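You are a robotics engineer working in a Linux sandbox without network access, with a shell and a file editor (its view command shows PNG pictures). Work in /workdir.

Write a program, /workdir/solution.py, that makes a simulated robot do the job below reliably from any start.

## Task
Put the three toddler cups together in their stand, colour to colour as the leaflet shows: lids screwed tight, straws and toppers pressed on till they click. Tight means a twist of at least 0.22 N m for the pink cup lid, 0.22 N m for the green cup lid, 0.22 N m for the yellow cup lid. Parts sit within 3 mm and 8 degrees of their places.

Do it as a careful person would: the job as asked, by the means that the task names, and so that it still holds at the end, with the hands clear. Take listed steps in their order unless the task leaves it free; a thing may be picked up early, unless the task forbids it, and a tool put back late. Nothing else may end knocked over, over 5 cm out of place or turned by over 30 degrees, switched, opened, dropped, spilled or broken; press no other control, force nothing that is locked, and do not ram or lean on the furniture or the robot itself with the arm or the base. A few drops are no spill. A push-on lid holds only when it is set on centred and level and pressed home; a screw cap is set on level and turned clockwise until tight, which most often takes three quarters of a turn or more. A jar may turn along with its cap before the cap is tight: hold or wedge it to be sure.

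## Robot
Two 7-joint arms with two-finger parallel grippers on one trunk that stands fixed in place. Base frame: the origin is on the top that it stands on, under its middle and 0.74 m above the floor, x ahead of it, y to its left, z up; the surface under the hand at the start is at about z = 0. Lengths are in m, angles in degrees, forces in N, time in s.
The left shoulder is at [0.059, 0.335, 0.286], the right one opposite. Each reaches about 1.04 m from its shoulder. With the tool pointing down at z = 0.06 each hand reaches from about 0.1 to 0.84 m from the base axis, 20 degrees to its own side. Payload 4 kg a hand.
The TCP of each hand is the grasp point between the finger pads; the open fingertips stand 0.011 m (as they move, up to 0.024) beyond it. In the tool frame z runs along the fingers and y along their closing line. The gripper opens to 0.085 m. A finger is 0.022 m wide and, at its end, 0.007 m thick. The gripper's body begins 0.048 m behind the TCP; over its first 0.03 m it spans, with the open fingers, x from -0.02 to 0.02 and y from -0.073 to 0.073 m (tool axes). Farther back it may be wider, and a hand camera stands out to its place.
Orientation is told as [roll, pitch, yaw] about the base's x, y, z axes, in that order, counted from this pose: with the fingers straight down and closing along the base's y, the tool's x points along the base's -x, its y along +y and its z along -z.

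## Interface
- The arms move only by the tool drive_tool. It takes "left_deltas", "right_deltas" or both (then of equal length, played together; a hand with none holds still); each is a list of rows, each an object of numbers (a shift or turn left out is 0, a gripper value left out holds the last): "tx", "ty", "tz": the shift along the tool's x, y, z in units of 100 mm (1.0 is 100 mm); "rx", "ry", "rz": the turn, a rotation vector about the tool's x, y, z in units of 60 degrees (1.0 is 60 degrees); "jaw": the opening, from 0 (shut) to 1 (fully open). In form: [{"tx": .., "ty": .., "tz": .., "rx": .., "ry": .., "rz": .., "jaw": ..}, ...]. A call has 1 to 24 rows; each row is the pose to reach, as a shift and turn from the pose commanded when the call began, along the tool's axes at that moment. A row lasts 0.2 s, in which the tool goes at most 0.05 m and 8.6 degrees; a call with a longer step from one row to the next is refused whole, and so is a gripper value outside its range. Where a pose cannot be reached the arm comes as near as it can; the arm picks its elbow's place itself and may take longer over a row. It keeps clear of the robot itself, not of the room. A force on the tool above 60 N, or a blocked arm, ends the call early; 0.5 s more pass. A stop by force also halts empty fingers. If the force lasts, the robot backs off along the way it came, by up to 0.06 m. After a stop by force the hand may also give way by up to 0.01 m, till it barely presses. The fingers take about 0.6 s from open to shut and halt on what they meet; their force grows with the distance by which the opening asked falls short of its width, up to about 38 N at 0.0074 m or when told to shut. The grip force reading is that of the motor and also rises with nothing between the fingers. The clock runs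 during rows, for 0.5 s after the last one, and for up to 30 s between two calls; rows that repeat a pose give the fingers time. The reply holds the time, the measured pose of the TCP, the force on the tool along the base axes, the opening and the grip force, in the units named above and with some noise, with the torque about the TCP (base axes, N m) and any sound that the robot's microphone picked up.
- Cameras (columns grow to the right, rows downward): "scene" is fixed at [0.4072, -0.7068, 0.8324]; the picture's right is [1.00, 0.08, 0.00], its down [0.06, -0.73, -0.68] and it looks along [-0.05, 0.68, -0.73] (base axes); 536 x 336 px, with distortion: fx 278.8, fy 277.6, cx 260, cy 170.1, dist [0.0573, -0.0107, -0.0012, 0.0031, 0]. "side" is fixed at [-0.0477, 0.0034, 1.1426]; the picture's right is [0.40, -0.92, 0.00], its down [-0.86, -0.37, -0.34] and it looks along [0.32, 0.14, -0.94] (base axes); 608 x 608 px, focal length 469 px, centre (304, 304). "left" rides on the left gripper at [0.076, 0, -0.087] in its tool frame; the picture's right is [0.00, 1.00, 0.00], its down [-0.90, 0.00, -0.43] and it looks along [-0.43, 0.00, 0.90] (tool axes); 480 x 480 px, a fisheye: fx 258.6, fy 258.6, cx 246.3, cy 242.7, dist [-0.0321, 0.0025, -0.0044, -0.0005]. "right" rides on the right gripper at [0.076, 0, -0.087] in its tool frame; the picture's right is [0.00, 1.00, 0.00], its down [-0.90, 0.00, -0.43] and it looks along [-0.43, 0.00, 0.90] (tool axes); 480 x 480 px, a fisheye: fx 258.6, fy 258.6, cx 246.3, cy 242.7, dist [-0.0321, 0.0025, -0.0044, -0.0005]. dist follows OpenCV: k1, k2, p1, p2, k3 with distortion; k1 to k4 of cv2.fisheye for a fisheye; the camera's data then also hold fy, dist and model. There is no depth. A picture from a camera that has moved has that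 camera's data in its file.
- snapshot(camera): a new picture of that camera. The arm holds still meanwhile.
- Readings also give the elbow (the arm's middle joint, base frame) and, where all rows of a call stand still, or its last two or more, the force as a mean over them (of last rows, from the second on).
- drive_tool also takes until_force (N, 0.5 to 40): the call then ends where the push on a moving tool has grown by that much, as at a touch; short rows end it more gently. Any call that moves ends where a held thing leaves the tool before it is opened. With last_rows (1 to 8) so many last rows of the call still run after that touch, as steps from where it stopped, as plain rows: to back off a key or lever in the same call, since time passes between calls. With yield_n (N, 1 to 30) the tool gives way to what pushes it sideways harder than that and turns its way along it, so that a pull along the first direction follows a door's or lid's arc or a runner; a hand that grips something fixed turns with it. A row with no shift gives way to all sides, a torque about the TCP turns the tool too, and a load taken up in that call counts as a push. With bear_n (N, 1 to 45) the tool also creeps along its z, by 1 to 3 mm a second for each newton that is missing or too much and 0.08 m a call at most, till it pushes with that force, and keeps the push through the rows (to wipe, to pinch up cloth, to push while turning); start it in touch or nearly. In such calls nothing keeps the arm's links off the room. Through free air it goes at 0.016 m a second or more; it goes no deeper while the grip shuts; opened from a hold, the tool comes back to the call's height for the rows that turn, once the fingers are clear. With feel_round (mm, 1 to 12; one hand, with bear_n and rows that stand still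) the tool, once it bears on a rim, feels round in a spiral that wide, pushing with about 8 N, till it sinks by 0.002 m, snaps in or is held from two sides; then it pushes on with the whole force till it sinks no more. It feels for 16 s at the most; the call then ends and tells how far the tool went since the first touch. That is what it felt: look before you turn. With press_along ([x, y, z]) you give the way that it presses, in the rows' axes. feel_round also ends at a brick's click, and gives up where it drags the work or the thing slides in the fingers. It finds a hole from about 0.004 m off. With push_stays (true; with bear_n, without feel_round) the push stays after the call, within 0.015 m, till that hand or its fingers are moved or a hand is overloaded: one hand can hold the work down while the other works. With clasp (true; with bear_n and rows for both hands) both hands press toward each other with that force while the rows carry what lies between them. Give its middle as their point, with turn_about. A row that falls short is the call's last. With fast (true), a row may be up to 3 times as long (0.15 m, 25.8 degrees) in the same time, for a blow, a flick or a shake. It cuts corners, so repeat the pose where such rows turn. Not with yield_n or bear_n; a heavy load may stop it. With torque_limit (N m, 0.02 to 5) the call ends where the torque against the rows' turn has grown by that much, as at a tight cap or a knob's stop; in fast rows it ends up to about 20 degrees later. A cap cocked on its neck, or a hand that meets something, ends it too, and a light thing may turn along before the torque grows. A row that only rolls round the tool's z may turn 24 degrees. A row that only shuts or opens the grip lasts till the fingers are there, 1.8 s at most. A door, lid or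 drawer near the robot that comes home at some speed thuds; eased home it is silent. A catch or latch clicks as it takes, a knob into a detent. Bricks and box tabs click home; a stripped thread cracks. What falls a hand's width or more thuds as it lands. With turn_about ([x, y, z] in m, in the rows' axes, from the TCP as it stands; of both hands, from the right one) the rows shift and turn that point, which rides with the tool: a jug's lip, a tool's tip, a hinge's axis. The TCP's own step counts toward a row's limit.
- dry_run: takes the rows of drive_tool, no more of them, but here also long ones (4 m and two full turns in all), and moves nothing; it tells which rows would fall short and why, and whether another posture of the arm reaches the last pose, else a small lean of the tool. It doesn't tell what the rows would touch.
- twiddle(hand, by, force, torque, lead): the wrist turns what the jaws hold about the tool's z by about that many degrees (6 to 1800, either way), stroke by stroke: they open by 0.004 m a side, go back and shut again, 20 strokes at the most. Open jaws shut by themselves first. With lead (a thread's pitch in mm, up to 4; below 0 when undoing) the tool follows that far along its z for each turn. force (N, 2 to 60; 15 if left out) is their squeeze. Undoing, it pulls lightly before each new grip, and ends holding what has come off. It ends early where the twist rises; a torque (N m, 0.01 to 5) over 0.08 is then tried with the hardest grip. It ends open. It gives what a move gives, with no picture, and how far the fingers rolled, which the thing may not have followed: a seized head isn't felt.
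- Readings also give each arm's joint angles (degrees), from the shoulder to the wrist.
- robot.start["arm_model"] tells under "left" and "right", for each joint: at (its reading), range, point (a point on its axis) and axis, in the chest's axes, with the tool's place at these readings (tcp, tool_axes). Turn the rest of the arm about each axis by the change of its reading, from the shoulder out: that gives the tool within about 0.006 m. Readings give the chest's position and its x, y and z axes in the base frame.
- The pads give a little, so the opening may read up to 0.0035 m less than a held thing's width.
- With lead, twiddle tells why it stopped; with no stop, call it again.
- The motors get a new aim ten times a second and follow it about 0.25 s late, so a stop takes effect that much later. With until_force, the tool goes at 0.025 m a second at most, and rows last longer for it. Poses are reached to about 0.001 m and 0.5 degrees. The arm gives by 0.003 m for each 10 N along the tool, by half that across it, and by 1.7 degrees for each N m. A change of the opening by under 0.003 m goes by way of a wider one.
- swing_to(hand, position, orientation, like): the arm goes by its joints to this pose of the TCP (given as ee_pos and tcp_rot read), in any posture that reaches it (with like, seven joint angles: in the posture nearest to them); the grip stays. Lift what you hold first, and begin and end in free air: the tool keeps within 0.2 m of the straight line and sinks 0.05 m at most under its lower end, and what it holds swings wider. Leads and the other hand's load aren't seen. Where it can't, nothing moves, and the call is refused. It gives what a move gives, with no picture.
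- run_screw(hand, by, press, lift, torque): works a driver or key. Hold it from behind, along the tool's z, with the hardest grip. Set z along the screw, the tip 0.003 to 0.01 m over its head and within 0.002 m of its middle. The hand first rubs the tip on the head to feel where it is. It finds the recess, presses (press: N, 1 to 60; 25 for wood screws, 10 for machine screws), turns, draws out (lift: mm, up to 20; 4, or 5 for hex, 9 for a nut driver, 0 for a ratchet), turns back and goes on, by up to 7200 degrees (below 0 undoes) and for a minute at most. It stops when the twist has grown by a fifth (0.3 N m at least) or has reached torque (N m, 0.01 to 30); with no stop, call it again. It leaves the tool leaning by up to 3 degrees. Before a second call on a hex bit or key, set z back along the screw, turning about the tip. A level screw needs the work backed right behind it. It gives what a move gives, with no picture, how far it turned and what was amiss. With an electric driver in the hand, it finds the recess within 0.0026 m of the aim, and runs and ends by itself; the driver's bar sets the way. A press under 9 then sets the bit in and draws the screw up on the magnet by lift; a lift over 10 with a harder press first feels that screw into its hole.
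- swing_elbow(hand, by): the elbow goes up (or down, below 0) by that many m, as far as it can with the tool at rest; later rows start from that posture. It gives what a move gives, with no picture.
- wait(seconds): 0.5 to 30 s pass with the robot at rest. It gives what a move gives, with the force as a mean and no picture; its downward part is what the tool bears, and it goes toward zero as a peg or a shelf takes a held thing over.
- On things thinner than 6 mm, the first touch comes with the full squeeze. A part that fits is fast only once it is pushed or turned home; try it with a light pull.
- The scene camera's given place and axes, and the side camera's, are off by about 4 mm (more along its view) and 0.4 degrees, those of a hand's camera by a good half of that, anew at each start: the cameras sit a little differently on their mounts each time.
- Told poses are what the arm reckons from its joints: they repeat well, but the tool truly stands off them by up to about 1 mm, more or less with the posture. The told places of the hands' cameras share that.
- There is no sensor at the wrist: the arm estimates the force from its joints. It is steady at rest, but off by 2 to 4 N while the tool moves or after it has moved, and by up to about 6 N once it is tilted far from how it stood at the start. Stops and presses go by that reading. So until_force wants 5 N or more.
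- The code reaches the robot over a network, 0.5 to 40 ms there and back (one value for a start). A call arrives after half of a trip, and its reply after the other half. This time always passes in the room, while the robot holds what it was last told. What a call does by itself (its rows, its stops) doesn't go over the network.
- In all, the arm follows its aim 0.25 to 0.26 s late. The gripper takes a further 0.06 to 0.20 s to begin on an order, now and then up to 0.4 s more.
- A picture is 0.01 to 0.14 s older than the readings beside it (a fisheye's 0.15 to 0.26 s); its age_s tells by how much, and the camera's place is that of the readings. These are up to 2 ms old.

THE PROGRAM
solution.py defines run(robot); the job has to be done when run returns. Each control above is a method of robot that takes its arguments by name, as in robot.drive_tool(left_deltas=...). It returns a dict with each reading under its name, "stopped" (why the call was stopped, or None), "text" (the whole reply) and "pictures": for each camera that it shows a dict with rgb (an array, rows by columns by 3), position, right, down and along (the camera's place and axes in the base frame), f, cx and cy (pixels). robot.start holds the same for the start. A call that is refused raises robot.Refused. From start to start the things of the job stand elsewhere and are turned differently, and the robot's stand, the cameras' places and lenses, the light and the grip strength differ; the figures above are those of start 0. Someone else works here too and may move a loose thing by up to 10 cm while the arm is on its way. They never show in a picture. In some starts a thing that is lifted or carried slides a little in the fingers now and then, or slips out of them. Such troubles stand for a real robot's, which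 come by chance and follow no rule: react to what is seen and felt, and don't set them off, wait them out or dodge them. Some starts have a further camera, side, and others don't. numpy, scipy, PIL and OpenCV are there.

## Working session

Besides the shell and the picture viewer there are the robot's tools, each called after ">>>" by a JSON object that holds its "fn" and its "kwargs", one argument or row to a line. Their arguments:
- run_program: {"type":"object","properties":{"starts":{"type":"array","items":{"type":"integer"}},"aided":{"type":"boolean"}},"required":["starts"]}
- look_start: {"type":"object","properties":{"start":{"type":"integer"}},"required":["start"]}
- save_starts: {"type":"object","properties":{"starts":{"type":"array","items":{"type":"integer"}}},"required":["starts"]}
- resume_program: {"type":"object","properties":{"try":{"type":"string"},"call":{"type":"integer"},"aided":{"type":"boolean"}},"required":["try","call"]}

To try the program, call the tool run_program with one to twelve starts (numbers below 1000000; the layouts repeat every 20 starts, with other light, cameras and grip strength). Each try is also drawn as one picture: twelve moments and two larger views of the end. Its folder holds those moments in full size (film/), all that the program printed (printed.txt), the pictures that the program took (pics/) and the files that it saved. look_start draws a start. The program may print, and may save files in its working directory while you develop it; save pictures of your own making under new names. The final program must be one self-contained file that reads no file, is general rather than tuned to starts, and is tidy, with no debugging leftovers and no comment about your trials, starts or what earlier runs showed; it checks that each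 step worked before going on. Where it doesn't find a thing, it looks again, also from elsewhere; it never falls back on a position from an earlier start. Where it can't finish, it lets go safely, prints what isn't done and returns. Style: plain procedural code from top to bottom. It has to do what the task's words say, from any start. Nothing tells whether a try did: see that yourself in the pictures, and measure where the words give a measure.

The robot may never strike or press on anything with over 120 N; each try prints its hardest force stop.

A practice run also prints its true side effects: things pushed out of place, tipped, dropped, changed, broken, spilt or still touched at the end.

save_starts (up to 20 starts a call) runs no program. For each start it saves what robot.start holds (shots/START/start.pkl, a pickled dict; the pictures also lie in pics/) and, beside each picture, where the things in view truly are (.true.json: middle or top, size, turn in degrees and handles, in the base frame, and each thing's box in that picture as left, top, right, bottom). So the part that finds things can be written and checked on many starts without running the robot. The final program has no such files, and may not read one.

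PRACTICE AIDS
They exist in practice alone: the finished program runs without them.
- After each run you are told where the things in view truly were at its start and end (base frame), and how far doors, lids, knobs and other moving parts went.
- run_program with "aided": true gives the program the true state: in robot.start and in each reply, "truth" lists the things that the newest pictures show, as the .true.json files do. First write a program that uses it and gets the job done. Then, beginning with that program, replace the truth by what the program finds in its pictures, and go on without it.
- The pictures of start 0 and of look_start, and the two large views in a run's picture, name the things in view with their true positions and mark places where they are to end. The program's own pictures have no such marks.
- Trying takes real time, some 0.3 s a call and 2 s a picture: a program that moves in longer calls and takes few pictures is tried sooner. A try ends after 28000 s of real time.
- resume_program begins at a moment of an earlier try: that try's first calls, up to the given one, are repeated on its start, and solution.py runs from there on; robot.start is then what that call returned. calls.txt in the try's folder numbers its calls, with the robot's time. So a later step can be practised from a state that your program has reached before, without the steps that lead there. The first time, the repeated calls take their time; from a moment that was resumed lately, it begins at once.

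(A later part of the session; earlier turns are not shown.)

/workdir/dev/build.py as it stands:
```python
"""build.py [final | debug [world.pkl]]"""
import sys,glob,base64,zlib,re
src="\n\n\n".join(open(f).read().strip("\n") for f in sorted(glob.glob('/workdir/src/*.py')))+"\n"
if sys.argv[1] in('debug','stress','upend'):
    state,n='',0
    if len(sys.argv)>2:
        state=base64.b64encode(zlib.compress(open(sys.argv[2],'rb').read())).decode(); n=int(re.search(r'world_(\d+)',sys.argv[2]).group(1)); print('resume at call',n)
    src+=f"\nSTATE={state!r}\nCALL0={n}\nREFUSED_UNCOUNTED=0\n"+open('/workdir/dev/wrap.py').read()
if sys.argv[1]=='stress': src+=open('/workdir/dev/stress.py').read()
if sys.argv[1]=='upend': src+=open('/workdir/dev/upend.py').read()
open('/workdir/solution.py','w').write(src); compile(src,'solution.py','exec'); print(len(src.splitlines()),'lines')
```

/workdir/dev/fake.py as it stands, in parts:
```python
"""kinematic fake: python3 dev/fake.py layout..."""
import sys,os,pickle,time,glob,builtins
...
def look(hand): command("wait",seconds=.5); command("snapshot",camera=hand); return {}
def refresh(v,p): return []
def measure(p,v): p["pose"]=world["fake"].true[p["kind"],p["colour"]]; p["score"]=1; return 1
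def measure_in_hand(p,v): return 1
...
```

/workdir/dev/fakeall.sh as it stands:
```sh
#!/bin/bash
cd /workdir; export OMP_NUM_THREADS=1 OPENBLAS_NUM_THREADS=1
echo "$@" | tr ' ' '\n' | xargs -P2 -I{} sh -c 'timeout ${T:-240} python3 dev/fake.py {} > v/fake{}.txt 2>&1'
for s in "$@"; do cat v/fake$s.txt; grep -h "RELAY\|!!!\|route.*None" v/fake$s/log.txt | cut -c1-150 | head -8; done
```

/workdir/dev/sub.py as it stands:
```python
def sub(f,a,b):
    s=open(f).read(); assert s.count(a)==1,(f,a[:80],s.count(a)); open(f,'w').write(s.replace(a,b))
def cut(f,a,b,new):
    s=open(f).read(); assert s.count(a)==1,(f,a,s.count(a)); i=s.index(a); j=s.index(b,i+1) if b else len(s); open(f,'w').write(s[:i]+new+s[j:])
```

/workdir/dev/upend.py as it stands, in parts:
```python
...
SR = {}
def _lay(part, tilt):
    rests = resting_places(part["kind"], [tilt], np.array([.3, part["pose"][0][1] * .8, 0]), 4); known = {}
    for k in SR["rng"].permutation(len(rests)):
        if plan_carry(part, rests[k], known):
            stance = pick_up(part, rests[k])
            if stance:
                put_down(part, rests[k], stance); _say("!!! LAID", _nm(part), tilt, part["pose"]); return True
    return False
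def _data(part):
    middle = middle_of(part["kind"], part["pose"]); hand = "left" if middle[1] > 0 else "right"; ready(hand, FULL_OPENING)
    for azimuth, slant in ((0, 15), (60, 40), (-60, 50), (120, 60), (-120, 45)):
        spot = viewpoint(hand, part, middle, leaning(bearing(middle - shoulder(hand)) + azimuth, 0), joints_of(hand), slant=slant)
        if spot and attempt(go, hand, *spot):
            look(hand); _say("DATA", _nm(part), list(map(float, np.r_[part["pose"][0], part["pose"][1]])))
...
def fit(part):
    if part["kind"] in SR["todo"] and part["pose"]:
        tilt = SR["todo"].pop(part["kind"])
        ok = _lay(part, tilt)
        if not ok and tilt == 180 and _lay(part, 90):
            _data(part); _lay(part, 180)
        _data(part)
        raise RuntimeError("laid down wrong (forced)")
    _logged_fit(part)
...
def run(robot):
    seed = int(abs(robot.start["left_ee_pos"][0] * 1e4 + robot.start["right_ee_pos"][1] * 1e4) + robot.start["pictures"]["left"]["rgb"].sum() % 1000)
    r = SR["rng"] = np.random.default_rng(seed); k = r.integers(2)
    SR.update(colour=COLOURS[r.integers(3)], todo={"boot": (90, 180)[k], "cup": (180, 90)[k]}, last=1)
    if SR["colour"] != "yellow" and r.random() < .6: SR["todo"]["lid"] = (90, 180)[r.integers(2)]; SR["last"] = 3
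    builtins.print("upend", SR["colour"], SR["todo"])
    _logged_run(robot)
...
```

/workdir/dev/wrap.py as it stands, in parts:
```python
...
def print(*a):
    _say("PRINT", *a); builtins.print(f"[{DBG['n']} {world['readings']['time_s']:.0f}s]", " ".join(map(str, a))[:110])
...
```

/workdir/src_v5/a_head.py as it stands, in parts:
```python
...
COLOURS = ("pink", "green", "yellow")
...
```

```bash
cd /workdir; export OMP_NUM_THREADS=1 OPENBLAS_NUM_THREADS=1
python3 - <<'E'
exec(open('dev/sub.py').read())
cut('dev/upend.py','''    SR.update(colour=COLOURS''','''    builtins.print("upend"''','''    SR.update(colour=COLOURS[r.integers(3)], todo={"boot": (90, 180)[k]}, last=0); globals()["TRIES"] = 3
''')
sub('dev/upend.py','''            _data(part); _lay(part, 180)
        _data(part)
''','''            _lay(part, 180)
''')
sub('dev/fake.py','''def refresh(v,p): return []''','''def refresh(v,p): return []
def boot_evidence(p,v): return 1''')
E
dev/fakeall.sh 0 9 | cut -c1-150; python3 dev/build.py upend
```

```text
--- layout 0
[713 984s] All three cups are together.
    sim 984s swing 398s calls 713 cpu 23s
--- layout 9
[750 1025s] All three cups are together.
    sim 1025s swing 419s calls 750 cpu 26s
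[235 336s] --- RELAY pink seal
[531 756s] route left 0.02 False None cpu 0.5
2498 lines
```

>>> {"fn": "run_program", "kwargs": {
  "starts": [440,441,446,448,453,456],
  "aided": true
}}

```text
start 440: the program ran to its end; ended at 685 s after 362 calls; force stops 0; side effects: none; picture: runs/030_start440/film.png
truly, at the start (base frame, m): bamboo cup stand middle [0.351, 0.143, 0.013], turned -77.0 degrees; pink cup boot middle [0.248, 0.377, 0.021], turned 39.0 degrees; pink toddler cup middle [0.14, 0.262, 0.048], turned -18.0 degrees; straw seal middle [0.358, -0.394, 0.017], turned 155.0 degrees; green cup boot middle [0.25, 0.545, 0.021], turned -5.0 degrees; green toddler cup middle [0.338, 0.544, 0.052], turned -34.0 degrees; straw seal middle [0.185, -0.311, 0.018], turned -32.0 degrees; yellow cup boot middle [0.146, 0.505, 0.017], turned 26.0 degrees; yellow toddler cup middle [0.458, 0.453, 0.052], turned -109.0 degrees; straw seal middle [0.577, -0.328, 0.015], turned 180.0 degrees; pink cup lid middle [0.329, -0.257, 0.023], turned 43.0 degrees; pink drinking straw middle [0.583, -0.241, 0.026], turned 148.0 degrees; rabbit topper middle [0.464, 0.585, 0.032], turned 68.0 degrees; green cup lid middle [0.373, -0.101, 0.019], turned 76.0 degrees; green drinking straw middle [0.293, -0.348, 0.03], turned 134.0 degrees; frog topper middle [0.402, 0.571, 0.026], turned -178.0 degrees
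truly, at the end (base frame, m): bamboo cup stand middle [0.351, 0.143, 0.013], turned -77.0 degrees; pink cup boot middle [0.248, 0.377, 0.021], turned 39.0 degrees; pink toddler cup middle [0.14, 0.262, 0.048], turned -18.0 degrees; straw seal middle [0.358, -0.394, 0.017], turned 155.0 degrees; green cup boot middle [0.25, 0.545, 0.021], turned -5.0 degrees; green toddler cup middle [0.338, 0.544, 0.052], turned -34.0 degrees; straw seal middle [0.185, -0.311, 0.018], turned -32.0 degrees; yellow cup boot middle [0.378, 0.047, 0.032], turned 41.0 degrees; yellow toddler cup middle [0.458, 0.453, 0.052], turned -109.0 degrees; straw seal middle [0.577, -0.328, 0.015], turned 180.0 degrees; pink cup lid middle [0.329, -0.257, 0.023], turned 43.0 degrees; pink drinking straw middle [0.583, -0.241, 0.026], turned 148.0 degrees; rabbit topper middle [0.464, 0.585, 0.032], turned 68.0 degrees; green cup lid middle [0.373, -0.101, 0.019], turned 76.0 degrees; green drinking straw middle [0.293, -0.348, 0.03], turned 134.0 degrees; frog topper middle [0.402, 0.571, 0.026], turned -178.0 degrees
upend yellow {'boot': 180}
[109 237s] yellow boot: laid down wrong (forced)
[233 459s] yellow boot: stopped (right hand): the held thing left the tool; the commanded pose is now the measured one
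[362 685s] Not done: pink boot, green boot, pink cup, green cup, yellow cup, pink seal, green seal, yellow seal, pink lid

start 441: the program ran to its end; ended at 353 s after 176 calls; force stops 0; side effects: none; picture: runs/030_start441/film.png
truly, at the start (base frame, m): bamboo cup stand middle [0.262, 0.131, 0.013], turned 35.0 degrees; pink cup boot middle [0.453, 0.412, 0.021], turned -64.0 degrees; pink toddler cup middle [0.462, 0.5, 0.052], turned -11.0 degrees; straw seal middle [0.323, -0.057, 0.015], turned 91.0 degrees; green cup boot middle [0.253, 0.45, 0.021], turned 90.0 degrees; green toddler cup middle [0.562, 0.406, 0.048], turned -124.0 degrees; straw seal middle [0.435, -0.247, 0.019], turned 167.0 degrees; yellow cup boot middle [0.554, 0.493, 0.017], turned -79.0 degrees; yellow toddler cup middle [0.326, 0.369, 0.052], turned 60.0 degrees; straw seal middle [0.536, -0.322, 0.018], turned 112.0 degrees; pink cup lid middle [0.366, -0.33, 0.023], turned -117.0 degrees; pink drinking straw middle [0.578, -0.151, 0.026], turned 14.0 degrees; rabbit topper middle [0.312, 0.573, 0.032], turned 155.0 degrees; green cup lid middle [0.153, -0.342, 0.019], turned -95.0 degrees; green drinking straw middle [0.3, -0.443, 0.026], turned -7.0 degrees; frog topper middle [0.229, 0.29, 0.022], turned 101.0 degrees
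truly, at the end (base frame, m): bamboo cup stand middle [0.262, 0.131, 0.013], turned 35.0 degrees; pink cup boot middle [0.176, 0.078, 0.032], turned 95.0 degrees; pink toddler cup middle [0.462, 0.5, 0.052], turned -11.0 degrees; straw seal middle [0.323, -0.057, 0.015], turned 91.0 degrees; green cup boot middle [0.253, 0.45, 0.021], turned 90.0 degrees; green toddler cup middle [0.562, 0.406, 0.048], turned -124.0 degrees; straw seal middle [0.435, -0.247, 0.019], turned 167.0 degrees; yellow cup boot middle [0.554, 0.493, 0.017], turned -79.0 degrees; yellow toddler cup middle [0.326, 0.369, 0.052], turned 60.0 degrees; straw seal middle [0.536, -0.322, 0.018], turned 112.0 degrees; pink cup lid middle [0.366, -0.33, 0.023], turned -117.0 degrees; pink drinking straw middle [0.578, -0.151, 0.026], turned 14.0 degrees; green cup lid middle [0.153, -0.342, 0.019], turned -95.0 degrees; green drinking straw middle [0.3, -0.443, 0.026], turned -7.0 degrees; frog topper middle [0.229, 0.29, 0.022], turned 101.0 degrees; yellow cup lid middle [0.319, -0.219, 0.023], turned 5.0 degrees
upend pink {'boot': 90}
[81 185s] pink boot: laid down wrong (forced)
[176 353s] Not done: green boot, yellow boot, pink cup, green cup, yellow cup, pink seal, green seal, yellow seal, pink l

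start 446: the program ran to its end; ended at 375 s after 178 calls; force stops 0; side effects: none; picture: runs/030_start446/film.png
truly, at the start (base frame, m): bamboo cup stand middle [0.338, 0.099, 0.013], turned -88.0 degrees; pink cup boot middle [0.342, 0.457, 0.021], turned -89.0 degrees; pink toddler cup middle [0.39, 0.303, 0.048], turned 117.0 degrees; straw seal middle [0.462, -0.202, 0.019], turned 76.0 degrees; green cup boot middle [0.228, 0.458, 0.021], turned -29.0 degrees; green toddler cup middle [0.588, 0.483, 0.048], turned 63.0 degrees; straw seal middle [0.149, -0.14, 0.015], turned 38.0 degrees; yellow cup boot middle [0.358, 0.553, 0.021], turned -90.0 degrees; yellow toddler cup middle [0.436, 0.403, 0.052], turned 79.0 degrees; straw seal middle [0.28, -0.132, 0.017], turned -179.0 degrees; pink cup lid middle [0.263, -0.361, 0.023], turned -174.0 degrees; pink drinking straw middle [0.557, -0.179, 0.026], turned -151.0 degrees; rabbit topper middle [0.342, 0.376, 0.032], turned -139.0 degrees; green cup lid middle [0.525, -0.429, 0.019], turned -178.0 degrees; green drinking straw middle [0.09, -0.244, 0.026], turned 179.0 degrees; frog topper middle [0.289, 0.293, 0.022], turned -43.0 degrees
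truly, at the end (base frame, m): bamboo cup stand middle [0.338, 0.099, 0.013], turned -88.0 degrees; pink cup boot middle [0.337, 0.454, 0.021], turned -89.0 degrees; pink toddler cup middle [0.39, 0.302, 0.048], turned 117.0 degrees; straw seal middle [0.462, -0.202, 0.019], turned 76.0 degrees; green cup boot middle [0.344, 0.099, 0.032], turned -148.0 degrees; green toddler cup middle [0.588, 0.483, 0.048], turned 63.0 degrees; straw seal middle [0.149, -0.14, 0.015], turned 38.0 degrees; yellow cup boot middle [0.355, 0.551, 0.021], turned -90.0 degrees; yellow toddler cup middle [0.434, 0.401, 0.052], turned 79.0 degrees; straw seal middle [0.28, -0.132, 0.017], turned -179.0 degrees; pink cup lid middle [0.263, -0.361, 0.023], turned -174.0 degrees; pink drinking straw middle [0.557, -0.179, 0.026], turned -151.0 degrees; rabbit topper middle [0.34, 0.374, 0.032], turned -139.0 degrees; green cup lid middle [0.525, -0.429, 0.019], turned -178.0 degrees; green drinking straw middle [0.09, -0.244, 0.026], turned 179.0 degrees; frog topper middle [0.289, 0.293, 0.022], turned -43.0 degrees
upend green {'boot': 90}
[82 198s] green boot: laid down wrong (forced)
[178 375s] Not done: pink boot, yellow boot, pink cup, green cup, yellow cup, pink seal, green seal, yellow seal, pink li

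start 448: the program ran to its end; ended at 484 s after 235 calls; force stops 0; side effects: none; picture: runs/030_start448/film.png
truly, at the start (base frame, m): bamboo cup stand middle [0.311, 0.153, 0.013], turned -87.0 degrees; pink cup boot middle [0.188, 0.263, 0.017], turned 56.0 degrees; pink toddler cup middle [0.373, 0.44, 0.052], turned 42.0 degrees; straw seal middle [0.482, -0.222, 0.019], turned 155.0 degrees; green cup boot middle [0.271, 0.429, 0.021], turned 103.0 degrees; green toddler cup middle [0.402, 0.574, 0.052], turned -160.0 degrees; straw seal middle [0.413, -0.215, 0.053], turned -90.0 degrees; yellow cup boot middle [0.3, 0.57, 0.021], turned -19.0 degrees; yellow toddler cup middle [0.538, 0.607, 0.048], turned 73.0 degrees; straw seal middle [0.173, -0.209, 0.019], turned 155.0 degrees; pink cup lid middle [0.076, -0.227, 0.019], turned -129.0 degrees; pink drinking straw middle [0.083, -0.054, 0.026], turned -104.0 degrees; rabbit topper middle [0.178, 0.465, 0.032], turned 48.0 degrees; green cup lid middle [0.358, -0.138, 0.023], turned -19.0 degrees; green drinking straw middle [0.314, -0.375, 0.026], turned 128.0 degrees; frog topper middle [0.521, 0.483, 0.022], turned -59.0 degrees
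truly, at the end (base frame, m): bamboo cup stand middle [0.311, 0.153, 0.013], turned -86.0 degrees; pink cup boot middle [0.188, 0.263, 0.017], turned 56.0 degrees; pink toddler cup middle [0.412, 0.505, 0.052], turned 41.0 degrees; straw seal middle [0.482, -0.222, 0.019], turned 155.0 degrees; green cup boot middle [0.271, 0.429, 0.021], turned 103.0 degrees; green toddler cup middle [0.402, 0.574, 0.052], turned -160.0 degrees; straw seal middle [0.413, -0.215, 0.053], turned -90.0 degrees; yellow cup boot middle [0.323, 0.053, 0.032], turned 75.0 degrees; yellow toddler cup middle [0.538, 0.607, 0.048], turned 73.0 degrees; straw seal middle [0.173, -0.209, 0.019], turned 155.0 degrees; pink cup lid middle [0.076, -0.227, 0.019], turned -129.0 degrees; pink drinking straw middle [0.083, -0.054, 0.026], turned -104.0 degrees; rabbit topper middle [0.178, 0.465, 0.032], turned 48.0 degrees; green cup lid middle [0.358, -0.138, 0.023], turned -19.0 degrees; green drinking straw middle [0.314, -0.375, 0.026], turned 128.0 degrees; frog topper middle [0.521, 0.483, 0.022], turned -59.0 degrees
upend yellow {'boot': 180}
[106 252s] yellow boot: laid down wrong (forced)
[235 484s] Not done: pink boot, green boot, pink cup, green cup, yellow cup, pink seal, green seal, yellow seal, pink lid

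start 453: the program ran to its end; ended at 472 s after 242 calls; force stops 0; side effects: none; picture: runs/030_start453/film.png
truly, at the start (base frame, m): bamboo cup stand middle [0.317, -0.089, 0.013], turned -87.0 degrees; pink cup boot middle [0.295, 0.232, 0.021], turned -149.0 degrees; pink toddler cup middle [0.432, 0.228, 0.052], turned 125.0 degrees; straw seal middle [0.485, -0.408, 0.018], turned 81.0 degrees; green cup boot middle [0.133, 0.088, 0.017], turned 10.0 degrees; green toddler cup middle [0.3, 0.406, 0.052], turned 62.0 degrees; straw seal middle [0.123, -0.517, 0.017], turned 111.0 degrees; yellow cup boot middle [0.522, 0.332, 0.017], turned 147.0 degrees; yellow toddler cup middle [0.384, 0.326, 0.052], turned 162.0 degrees; straw seal middle [0.387, -0.36, 0.019], turned -156.0 degrees; pink cup lid middle [0.26, -0.4, 0.023], turned 94.0 degrees; pink drinking straw middle [0.129, -0.101, 0.026], turned -170.0 degrees; rabbit topper middle [0.158, 0.387, 0.032], turned -167.0 degrees; green cup lid middle [0.281, -0.318, 0.023], turned 103.0 degrees; green drinking straw middle [0.161, -0.354, 0.03], turned -2.0 degrees; frog topper middle [0.271, 0.333, 0.026], turned 64.0 degrees
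truly, at the end (base frame, m): bamboo cup stand middle [0.317, -0.089, 0.013], turned -87.0 degrees; pink cup boot middle [0.295, 0.232, 0.021], turned -149.0 degrees; pink toddler cup middle [0.432, 0.228, 0.052], turned 125.0 degrees; straw seal middle [0.485, -0.408, 0.018], turned 81.0 degrees; green cup boot middle [0.133, 0.088, 0.017], turned 10.0 degrees; green toddler cup middle [0.3, 0.406, 0.052], turned 62.0 degrees; straw seal middle [0.123, -0.517, 0.017], turned 111.0 degrees; yellow cup boot middle [0.328, -0.188, 0.032], turned -125.0 degrees; yellow toddler cup middle [0.384, 0.326, 0.052], turned 162.0 degrees; straw seal middle [0.387, -0.36, 0.019], turned -156.0 degrees; pink cup lid middle [0.26, -0.4, 0.023], turned 94.0 degrees; pink drinking straw middle [0.129, -0.101, 0.026], turned -170.0 degrees; rabbit topper middle [0.158, 0.387, 0.032], turned -167.0 degrees; green cup lid middle [0.281, -0.318, 0.023], turned 103.0 degrees; green drinking straw middle [0.161, -0.354, 0.03], turned -2.0 degrees; frog topper middle [0.271, 0.333, 0.026], turned 64.0 degrees
upend yellow {'boot': 180}
[112 240s] yellow boot: laid down wrong (forced)
[242 472s] Not done: pink boot, green boot, pink cup, green cup, yellow cup, pink seal, green seal, yellow seal, pink lid

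start 456: the program ran to its end; ended at 362 s after 175 calls; force stops 0; side effects: none; picture: runs/030_start456/film.png
truly, at the start (base frame, m): bamboo cup stand middle [0.318, 0.1, 0.013], turned -82.0 degrees; pink cup boot middle [0.469, 0.462, 0.021], turned -156.0 degrees; pink toddler cup middle [0.571, 0.365, 0.048], turned -160.0 degrees; straw seal middle [0.223, -0.386, 0.022], turned -34.0 degrees; green cup boot middle [0.309, 0.369, 0.021], turned 123.0 degrees; green toddler cup middle [0.231, 0.462, 0.052], turned 94.0 degrees; straw seal middle [0.389, -0.426, 0.016], turned 176.0 degrees; yellow cup boot middle [0.452, 0.567, 0.021], turned -34.0 degrees; yellow toddler cup middle [0.406, 0.36, 0.052], turned -130.0 degrees; straw seal middle [0.314, -0.433, 0.015], turned 93.0 degrees; pink cup lid middle [0.228, -0.302, 0.023], turned -145.0 degrees; pink drinking straw middle [0.601, -0.218, 0.026], turned 155.0 degrees; rabbit topper middle [0.146, 0.451, 0.028], turned 112.0 degrees; green cup lid middle [0.225, -0.211, 0.023], turned 168.0 degrees; green drinking straw middle [0.507, -0.33, 0.03], turned -91.0 degrees; frog topper middle [0.165, 0.576, 0.022], turned -156.0 degrees
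truly, at the end (base frame, m): bamboo cup stand middle [0.32, 0.098, 0.013], turned -82.0 degrees; pink cup boot middle [0.469, 0.462, 0.021], turned -155.0 degrees; pink toddler cup middle [0.571, 0.365, 0.048], turned -160.0 degrees; straw seal middle [0.223, -0.386, 0.022], turned -34.0 degrees; green cup boot middle [0.325, 0.099, 0.032], turned -27.0 degrees; green toddler cup middle [0.231, 0.462, 0.052], turned 94.0 degrees; straw seal middle [0.389, -0.426, 0.016], turned 176.0 degrees; yellow cup boot middle [0.452, 0.567, 0.021], turned -34.0 degrees; yellow toddler cup middle [0.406, 0.36, 0.052], turned -130.0 degrees; straw seal middle [0.314, -0.433, 0.015], turned 93.0 degrees; pink cup lid middle [0.228, -0.302, 0.023], turned -145.0 degrees; pink drinking straw middle [0.601, -0.218, 0.026], turned 155.0 degrees; rabbit topper middle [0.146, 0.451, 0.028], turned 112.0 degrees; green cup lid middle [0.225, -0.211, 0.023], turned 168.0 degrees; green drinking straw middle [0.507, -0.33, 0.03], turned -91.0 degrees; frog topper middle [0.165, 0.576, 0.022], turned -156.0 degrees
upend green {'boot': 90}
[83 190s] green boot: laid down wrong (forced)
[175 362s] Not done: pink boot, yellow boot, pink cup, green cup, yellow cup, pink seal, green seal, yellow seal, pink li
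```

```bash
cd /workdir; cp -r src src_v6; for d in runs/030_*; do echo == $d; grep "stack.*boot.*tilt" $d/log.txt | tail -2 | cut -c1-300; done; awk 'length>120{print FILENAME": "FNR}' src/*.py; python3 dev/build.py final; wc -l solution.py; python3 -m pyflakes solution.py 2>&1 | head; grep -n "log(\|pickle\|truth\|open(" solution.py | head
```

```text
== runs/030_start440
[360 675s] stack yellow boot True score 0.75 [0.3784 0.0469 0.014 ] off ring [-0.1  0.1] err [ 0.4 -0.1 -1.2] tilt 0.0/0
== runs/030_start441
[174 347s] stack pink boot True score 0.90 [0.1753 0.0781 0.014 ] off ring [-0.4  1.4] err [-0.7  0.1 -1.2] tilt 0.0/0
== runs/030_start446
[176 364s] stack green boot True score 0.92 [0.3443 0.0988 0.014 ] off ring [-0.2 -1.5] err [ 0.3 -0.2 -1.2] tilt 0.0/0
== runs/030_start448
[233 474s] stack yellow boot True score 0.67 [0.3235 0.0532 0.014 ] off ring [-0.3 -0. ] err [ 0.5  0.2 -1.2] tilt 0.0/0
== runs/030_start453
[240 462s] stack yellow boot True score 0.67 [ 0.3268 -0.1885  0.014 ] off ring [-0.2  0. ] err [-1.2 -0.5 -1.2] tilt 0.0/0
== runs/030_start456
[173 356s] stack green boot True score 0.90 [0.3252 0.0978 0.014 ] off ring [ 1.4 -2.5] err [ 0.2 -1.2 -1.2] tilt 0.0/0
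2338 lines
2338 solution.py
python3.13: No module named pyflakes
169:    tints = np.log(px[:, [0, 2]] / px[:, 1:2])
232:    log = np.log(soft + 30)
942:    layers = [merged(views, lambda view: np.log(view["rgb"][..., 1] + np.float32(40)), grid * [1, 1, z / .016])
1619:    within, rim = np.log(sample(view["rgb"], pixels[:, seen]).sum(-1) + .12)
```

```bash
cd /workdir; for d in runs/030_*; do echo == $d; grep "stack.*boot.*tilt" $d/log.txt | cut -c1-200; grep "ends " $d/log.txt | cut -c1-200; done; cat dev/build.py | head -50
```

```text
== runs/030_start440
[360 675s] stack yellow boot True score 0.75 [0.3784 0.0469 0.014 ] off ring [-0.1  0.1] err [ 0.4 -0.1 -1.2] tilt 0.0/0
[88 200s] ends [0]  err [-0.1  0.8  0.8] tilt 89.8/90
[92 206s] ends [0.   0.34]  err [0.1 0.7 0.6] tilt 90.2/90
[160 329s] ends [0.34 0.36 0.34] FLIPPED err [-1.  -0.  -0.2] tilt 180.0/180
[160 329s] ends [0.34 0.36 0.34]  err [-1.  -0.  -0.2] tilt 180.0/180
[172 346s] ends [0.35 0.36 0.34]  err [-1.3  0.1 -0.2] tilt 180.0/180
[172 346s] ends [0.35 0.36 0.34]  err [-1.3  0.1 -0.2] tilt 180.0/180
[177 364s] ends [0.32]  err [-0.9 -0.  -0.2] tilt 180.0/180
[189 387s] ends [0.34] FLIPPED err [ 0.2  0.1 -0.2] tilt 180.0/180
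[193 393s] ends [0.34 0.  ]  err [ 0.2  0.1 -0.2] tilt 180.0/180
[196 398s] ends [0 0]  err [-0.7  1.  -0.2] tilt 180.0/180
[218 437s] ends [0]  err [-0.  -0.6  0.5] tilt 88.4/90
[222 441s] ends [0.   0.25]  err [-0.8 -0.5  0.5] tilt 90.2/90
[285 548s] ends [0.34 0.36 0.38] FLIPPED err [-0.2 -0.4 -0.2] tilt 180.0/180
[285 548s] ends [0.34 0.36 0.38]  err [-0.2 -0.4 -0.2] tilt 180.0/180
[297 566s] ends [0.35 0.35 0.37]  err [-0.4 -0.2 -0.2] tilt 180.0/180
[297 566s] ends [0.35 0.35 0.37]  err [-0.4 -0.2 -0.2] tilt 180.0/180
[302 586s] ends [0.34]  err [-0.8 -0.4 -0.2] tilt 180.0/180
[306 593s] ends [0.34 0.36]  err [-0.7 -0.5 -0.2] tilt 180.0/180
[328 632s] ends [0]  err [-0.2 -0.5  0. ] tilt 90.6/90
[332 637s] ends [0.   0.24]  err [ 0.1 -0.3  1.1] tilt 90.8/90
== runs/030_start441
[174 347s] stack pink boot True score 0.90 [0.1753 0.0781 0.014 ] off ring [-0.4  1.4] err [-0.7  0.1 -1.2] tilt 0.0/0
[133 285s] ends [0.   0.34 0.09] FLIPPED err [ 0.7 -1.2  0. ] tilt 90.5/90
[133 285s] ends [0.   0.32 0.11]  err [ 0.6 -1.1  0.2] tilt 90.1/90
[138 296s] ends [0]  err [-0.1 -1.9  1. ] tilt 92.2/90
[142 302s] ends [0.   0.63]  err [-0.4 -1.3  0.7] tilt 89.9/90
== runs/030_start446
[176 364s] stack green boot True score 0.92 [0.3443 0.0988 0.014 ] off ring [-0.2 -1.5] err [ 0.3 -0.2 -1.2] tilt 0.0/0
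[131 295s] ends [0.   0.27 0.25]  err [ 0.8  0.9 -1. ] tilt 90.1/90
[131 295s] ends [0.   0.27 0.25]  err [ 0.8  0.9 -1. ] tilt 90.1/90
[136 306s] ends [0]  err [ 0.3 -0.8 -1.5] tilt 91.4/90
[140 311s] ends [0.   0.53]  err [ 0.2  0.5 -0.9] tilt 89.8/90
[143 315s] ends [0.56 0.6 ]  err [ 0.5  0.7 -0.6] tilt 89.8/90
[146 319s] ends [0.61 0.55]  err [ 0.5  0.7 -0.5] tilt 89.7/90
== runs/030_start448
[233 474s] stack yellow boot True score 0.67 [0.3235 0.0532 0.014 ] off ring [-0.3 -0. ] err [ 0.5  0.2 -1.2] tilt 0.0/0
[86 218s] ends [0]  err [ 0.2  1.1 -0.6] tilt 88.8/90
[89 222s] ends [0 0]  err [-0.2  0.4  0.8] tilt 89.0/90
[157 343s] ends [0.33 0.36 0.34] FLIPPED err [ 0.2  0.3 -0.2] tilt 180.0/180
[157 343s] ends [0.33 0.36 0.34]  err [ 0.2  0.3 -0.2] tilt 180.0/180
[169 360s] ends [0.33 0.34 0.34]  err [ 0.5  0.4 -0.2] tilt 180.0/180
[169 360s] ends [0.33 0.34 0.34]  err [ 0.5  0.4 -0.2] tilt 180.0/180
[175 381s] ends [0.33]  err [ 0.4  0.1 -0.2] tilt 180.0/180
[179 386s] ends [0.33 0.  ]  err [ 0.4  0.1 -0.2] tilt 180.0/180
[199 422s] ends [0]  err [ 0.7  0.6 -0.1] tilt 90.3/90
[203 428s] ends [0.   0.41]  err [ 1.  -0.2  0.1] tilt 90.1/90
== runs/030_start453
[240 462s] stack yellow boot True score 0.67 [ 0.3268 -0.1885  0.014 ] off ring [-0.2  0. ] err [-1.2 -0.5 -1.2] tilt 0.0/0
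[89 204s] ends [0]  err [-0.   0.1  1.1] tilt 89.6/90
[94 210s] ends [0.   0.35]  err [-0.1 -1.   0.3] tilt 88.0/90
[164 327s] ends [0.34 0.37 0.36] FLIPPED err [ 0.2 -0.2 -0.2] tilt 180.0/180
[164 327s] ends [0.34 0.37 0.36]  err [ 0.2 -0.2 -0.2] tilt 180.0/180
[176 343s] ends [0.35 0.37 0.36]  err [ 0.1 -0.1 -0.2] tilt 180.0/180
[176 343s] ends [0.35 0.37 0.36]  err [ 0.  -0.1 -0.2] tilt 180.0/180
[182 366s] ends [0.37]  err [-0.7 -0.5 -0.2] tilt 180.0/180
[185 370s] ends [0.37 0.36]  err [-0.5 -0.3 -0.2] tilt 180.0/180
[208 416s] ends [0]  err [-0.4 -2.  -1. ] tilt 91.3/91
[212 421s] ends [0.  0.4]  err [-0.4 -1.3  0.1] tilt 91.1/91
== runs/030_start456
[173 356s] stack green boot True score 0.90 [0.3252 0.0978 0.014 ] off ring [ 1.4 -2.5] err [ 0.2 -1.2 -1.2] tilt 0.0/0
[134 289s] ends [0.   0.34 0.31] FLIPPED err [ 0.4 -0.1 -0.4] tilt 89.4/90
[134 289s] ends [0.   0.36 0.29]  err [ 0.7  0.3 -1.1] tilt 88.3/90
[139 306s] ends [0]  err [-0.1 -1.5 -1.1] tilt 91.0/90
[143 312s] ends [0.   0.32]  err [ 0.3 -1.5 -0.1] tilt 89.6/90
[146 317s] ends [0.38 0.41]  err [ 0.4 -1.3  0.1] tilt 89.2/90
"""build.py [final | debug [world.pkl]]"""
import sys,glob,base64,zlib,re
src="\n\n\n".join(open(f).read().strip("\n") for f in sorted(glob.glob('/workdir/src/*.py')))+"\n"
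if sys.argv[1] in('debug','stress','upend'):
    state,n='',0
    if len(sys.argv)>2:
        state=base64.b64encode(zlib.compress(open(sys.argv[2],'rb').read())).decode(); n=int(re.search(r'world_(\d+)',sys.argv[2]).group(1)); print('resume at call',n)
    src+=f"\nSTATE={state!r}\nCALL0={n}\nREFUSED_UNCOUNTED=0\n"+open('/workdir/dev/wrap.py').read()
if sys.argv[1]=='stress': src+=open('/workdir/dev/stress.py').read()
if sys.argv[1]=='upend': src+=open('/workdir/dev/upend.py').read()
open('/workdir/solution.py','w').write(src); compile(src,'solution.py','exec'); print(len(src.splitlines()),'lines')
```

```bash
cd /workdir; python3 dev/build.py final; cp solution.py solution_v6_final.py; tail -5 solution.py; ls runs | tail -3
```

```text
2338 lines
    world["current"] = None
    for hand in HANDS:
        attempt(park, hand)
    left = [f"{part['colour']} {part['kind']}" for part in parts if not part["done"]]
    print("Not done: " + ", ".join(left) if left else "All three cups are together.")
030_start448
030_start453
030_start456
```

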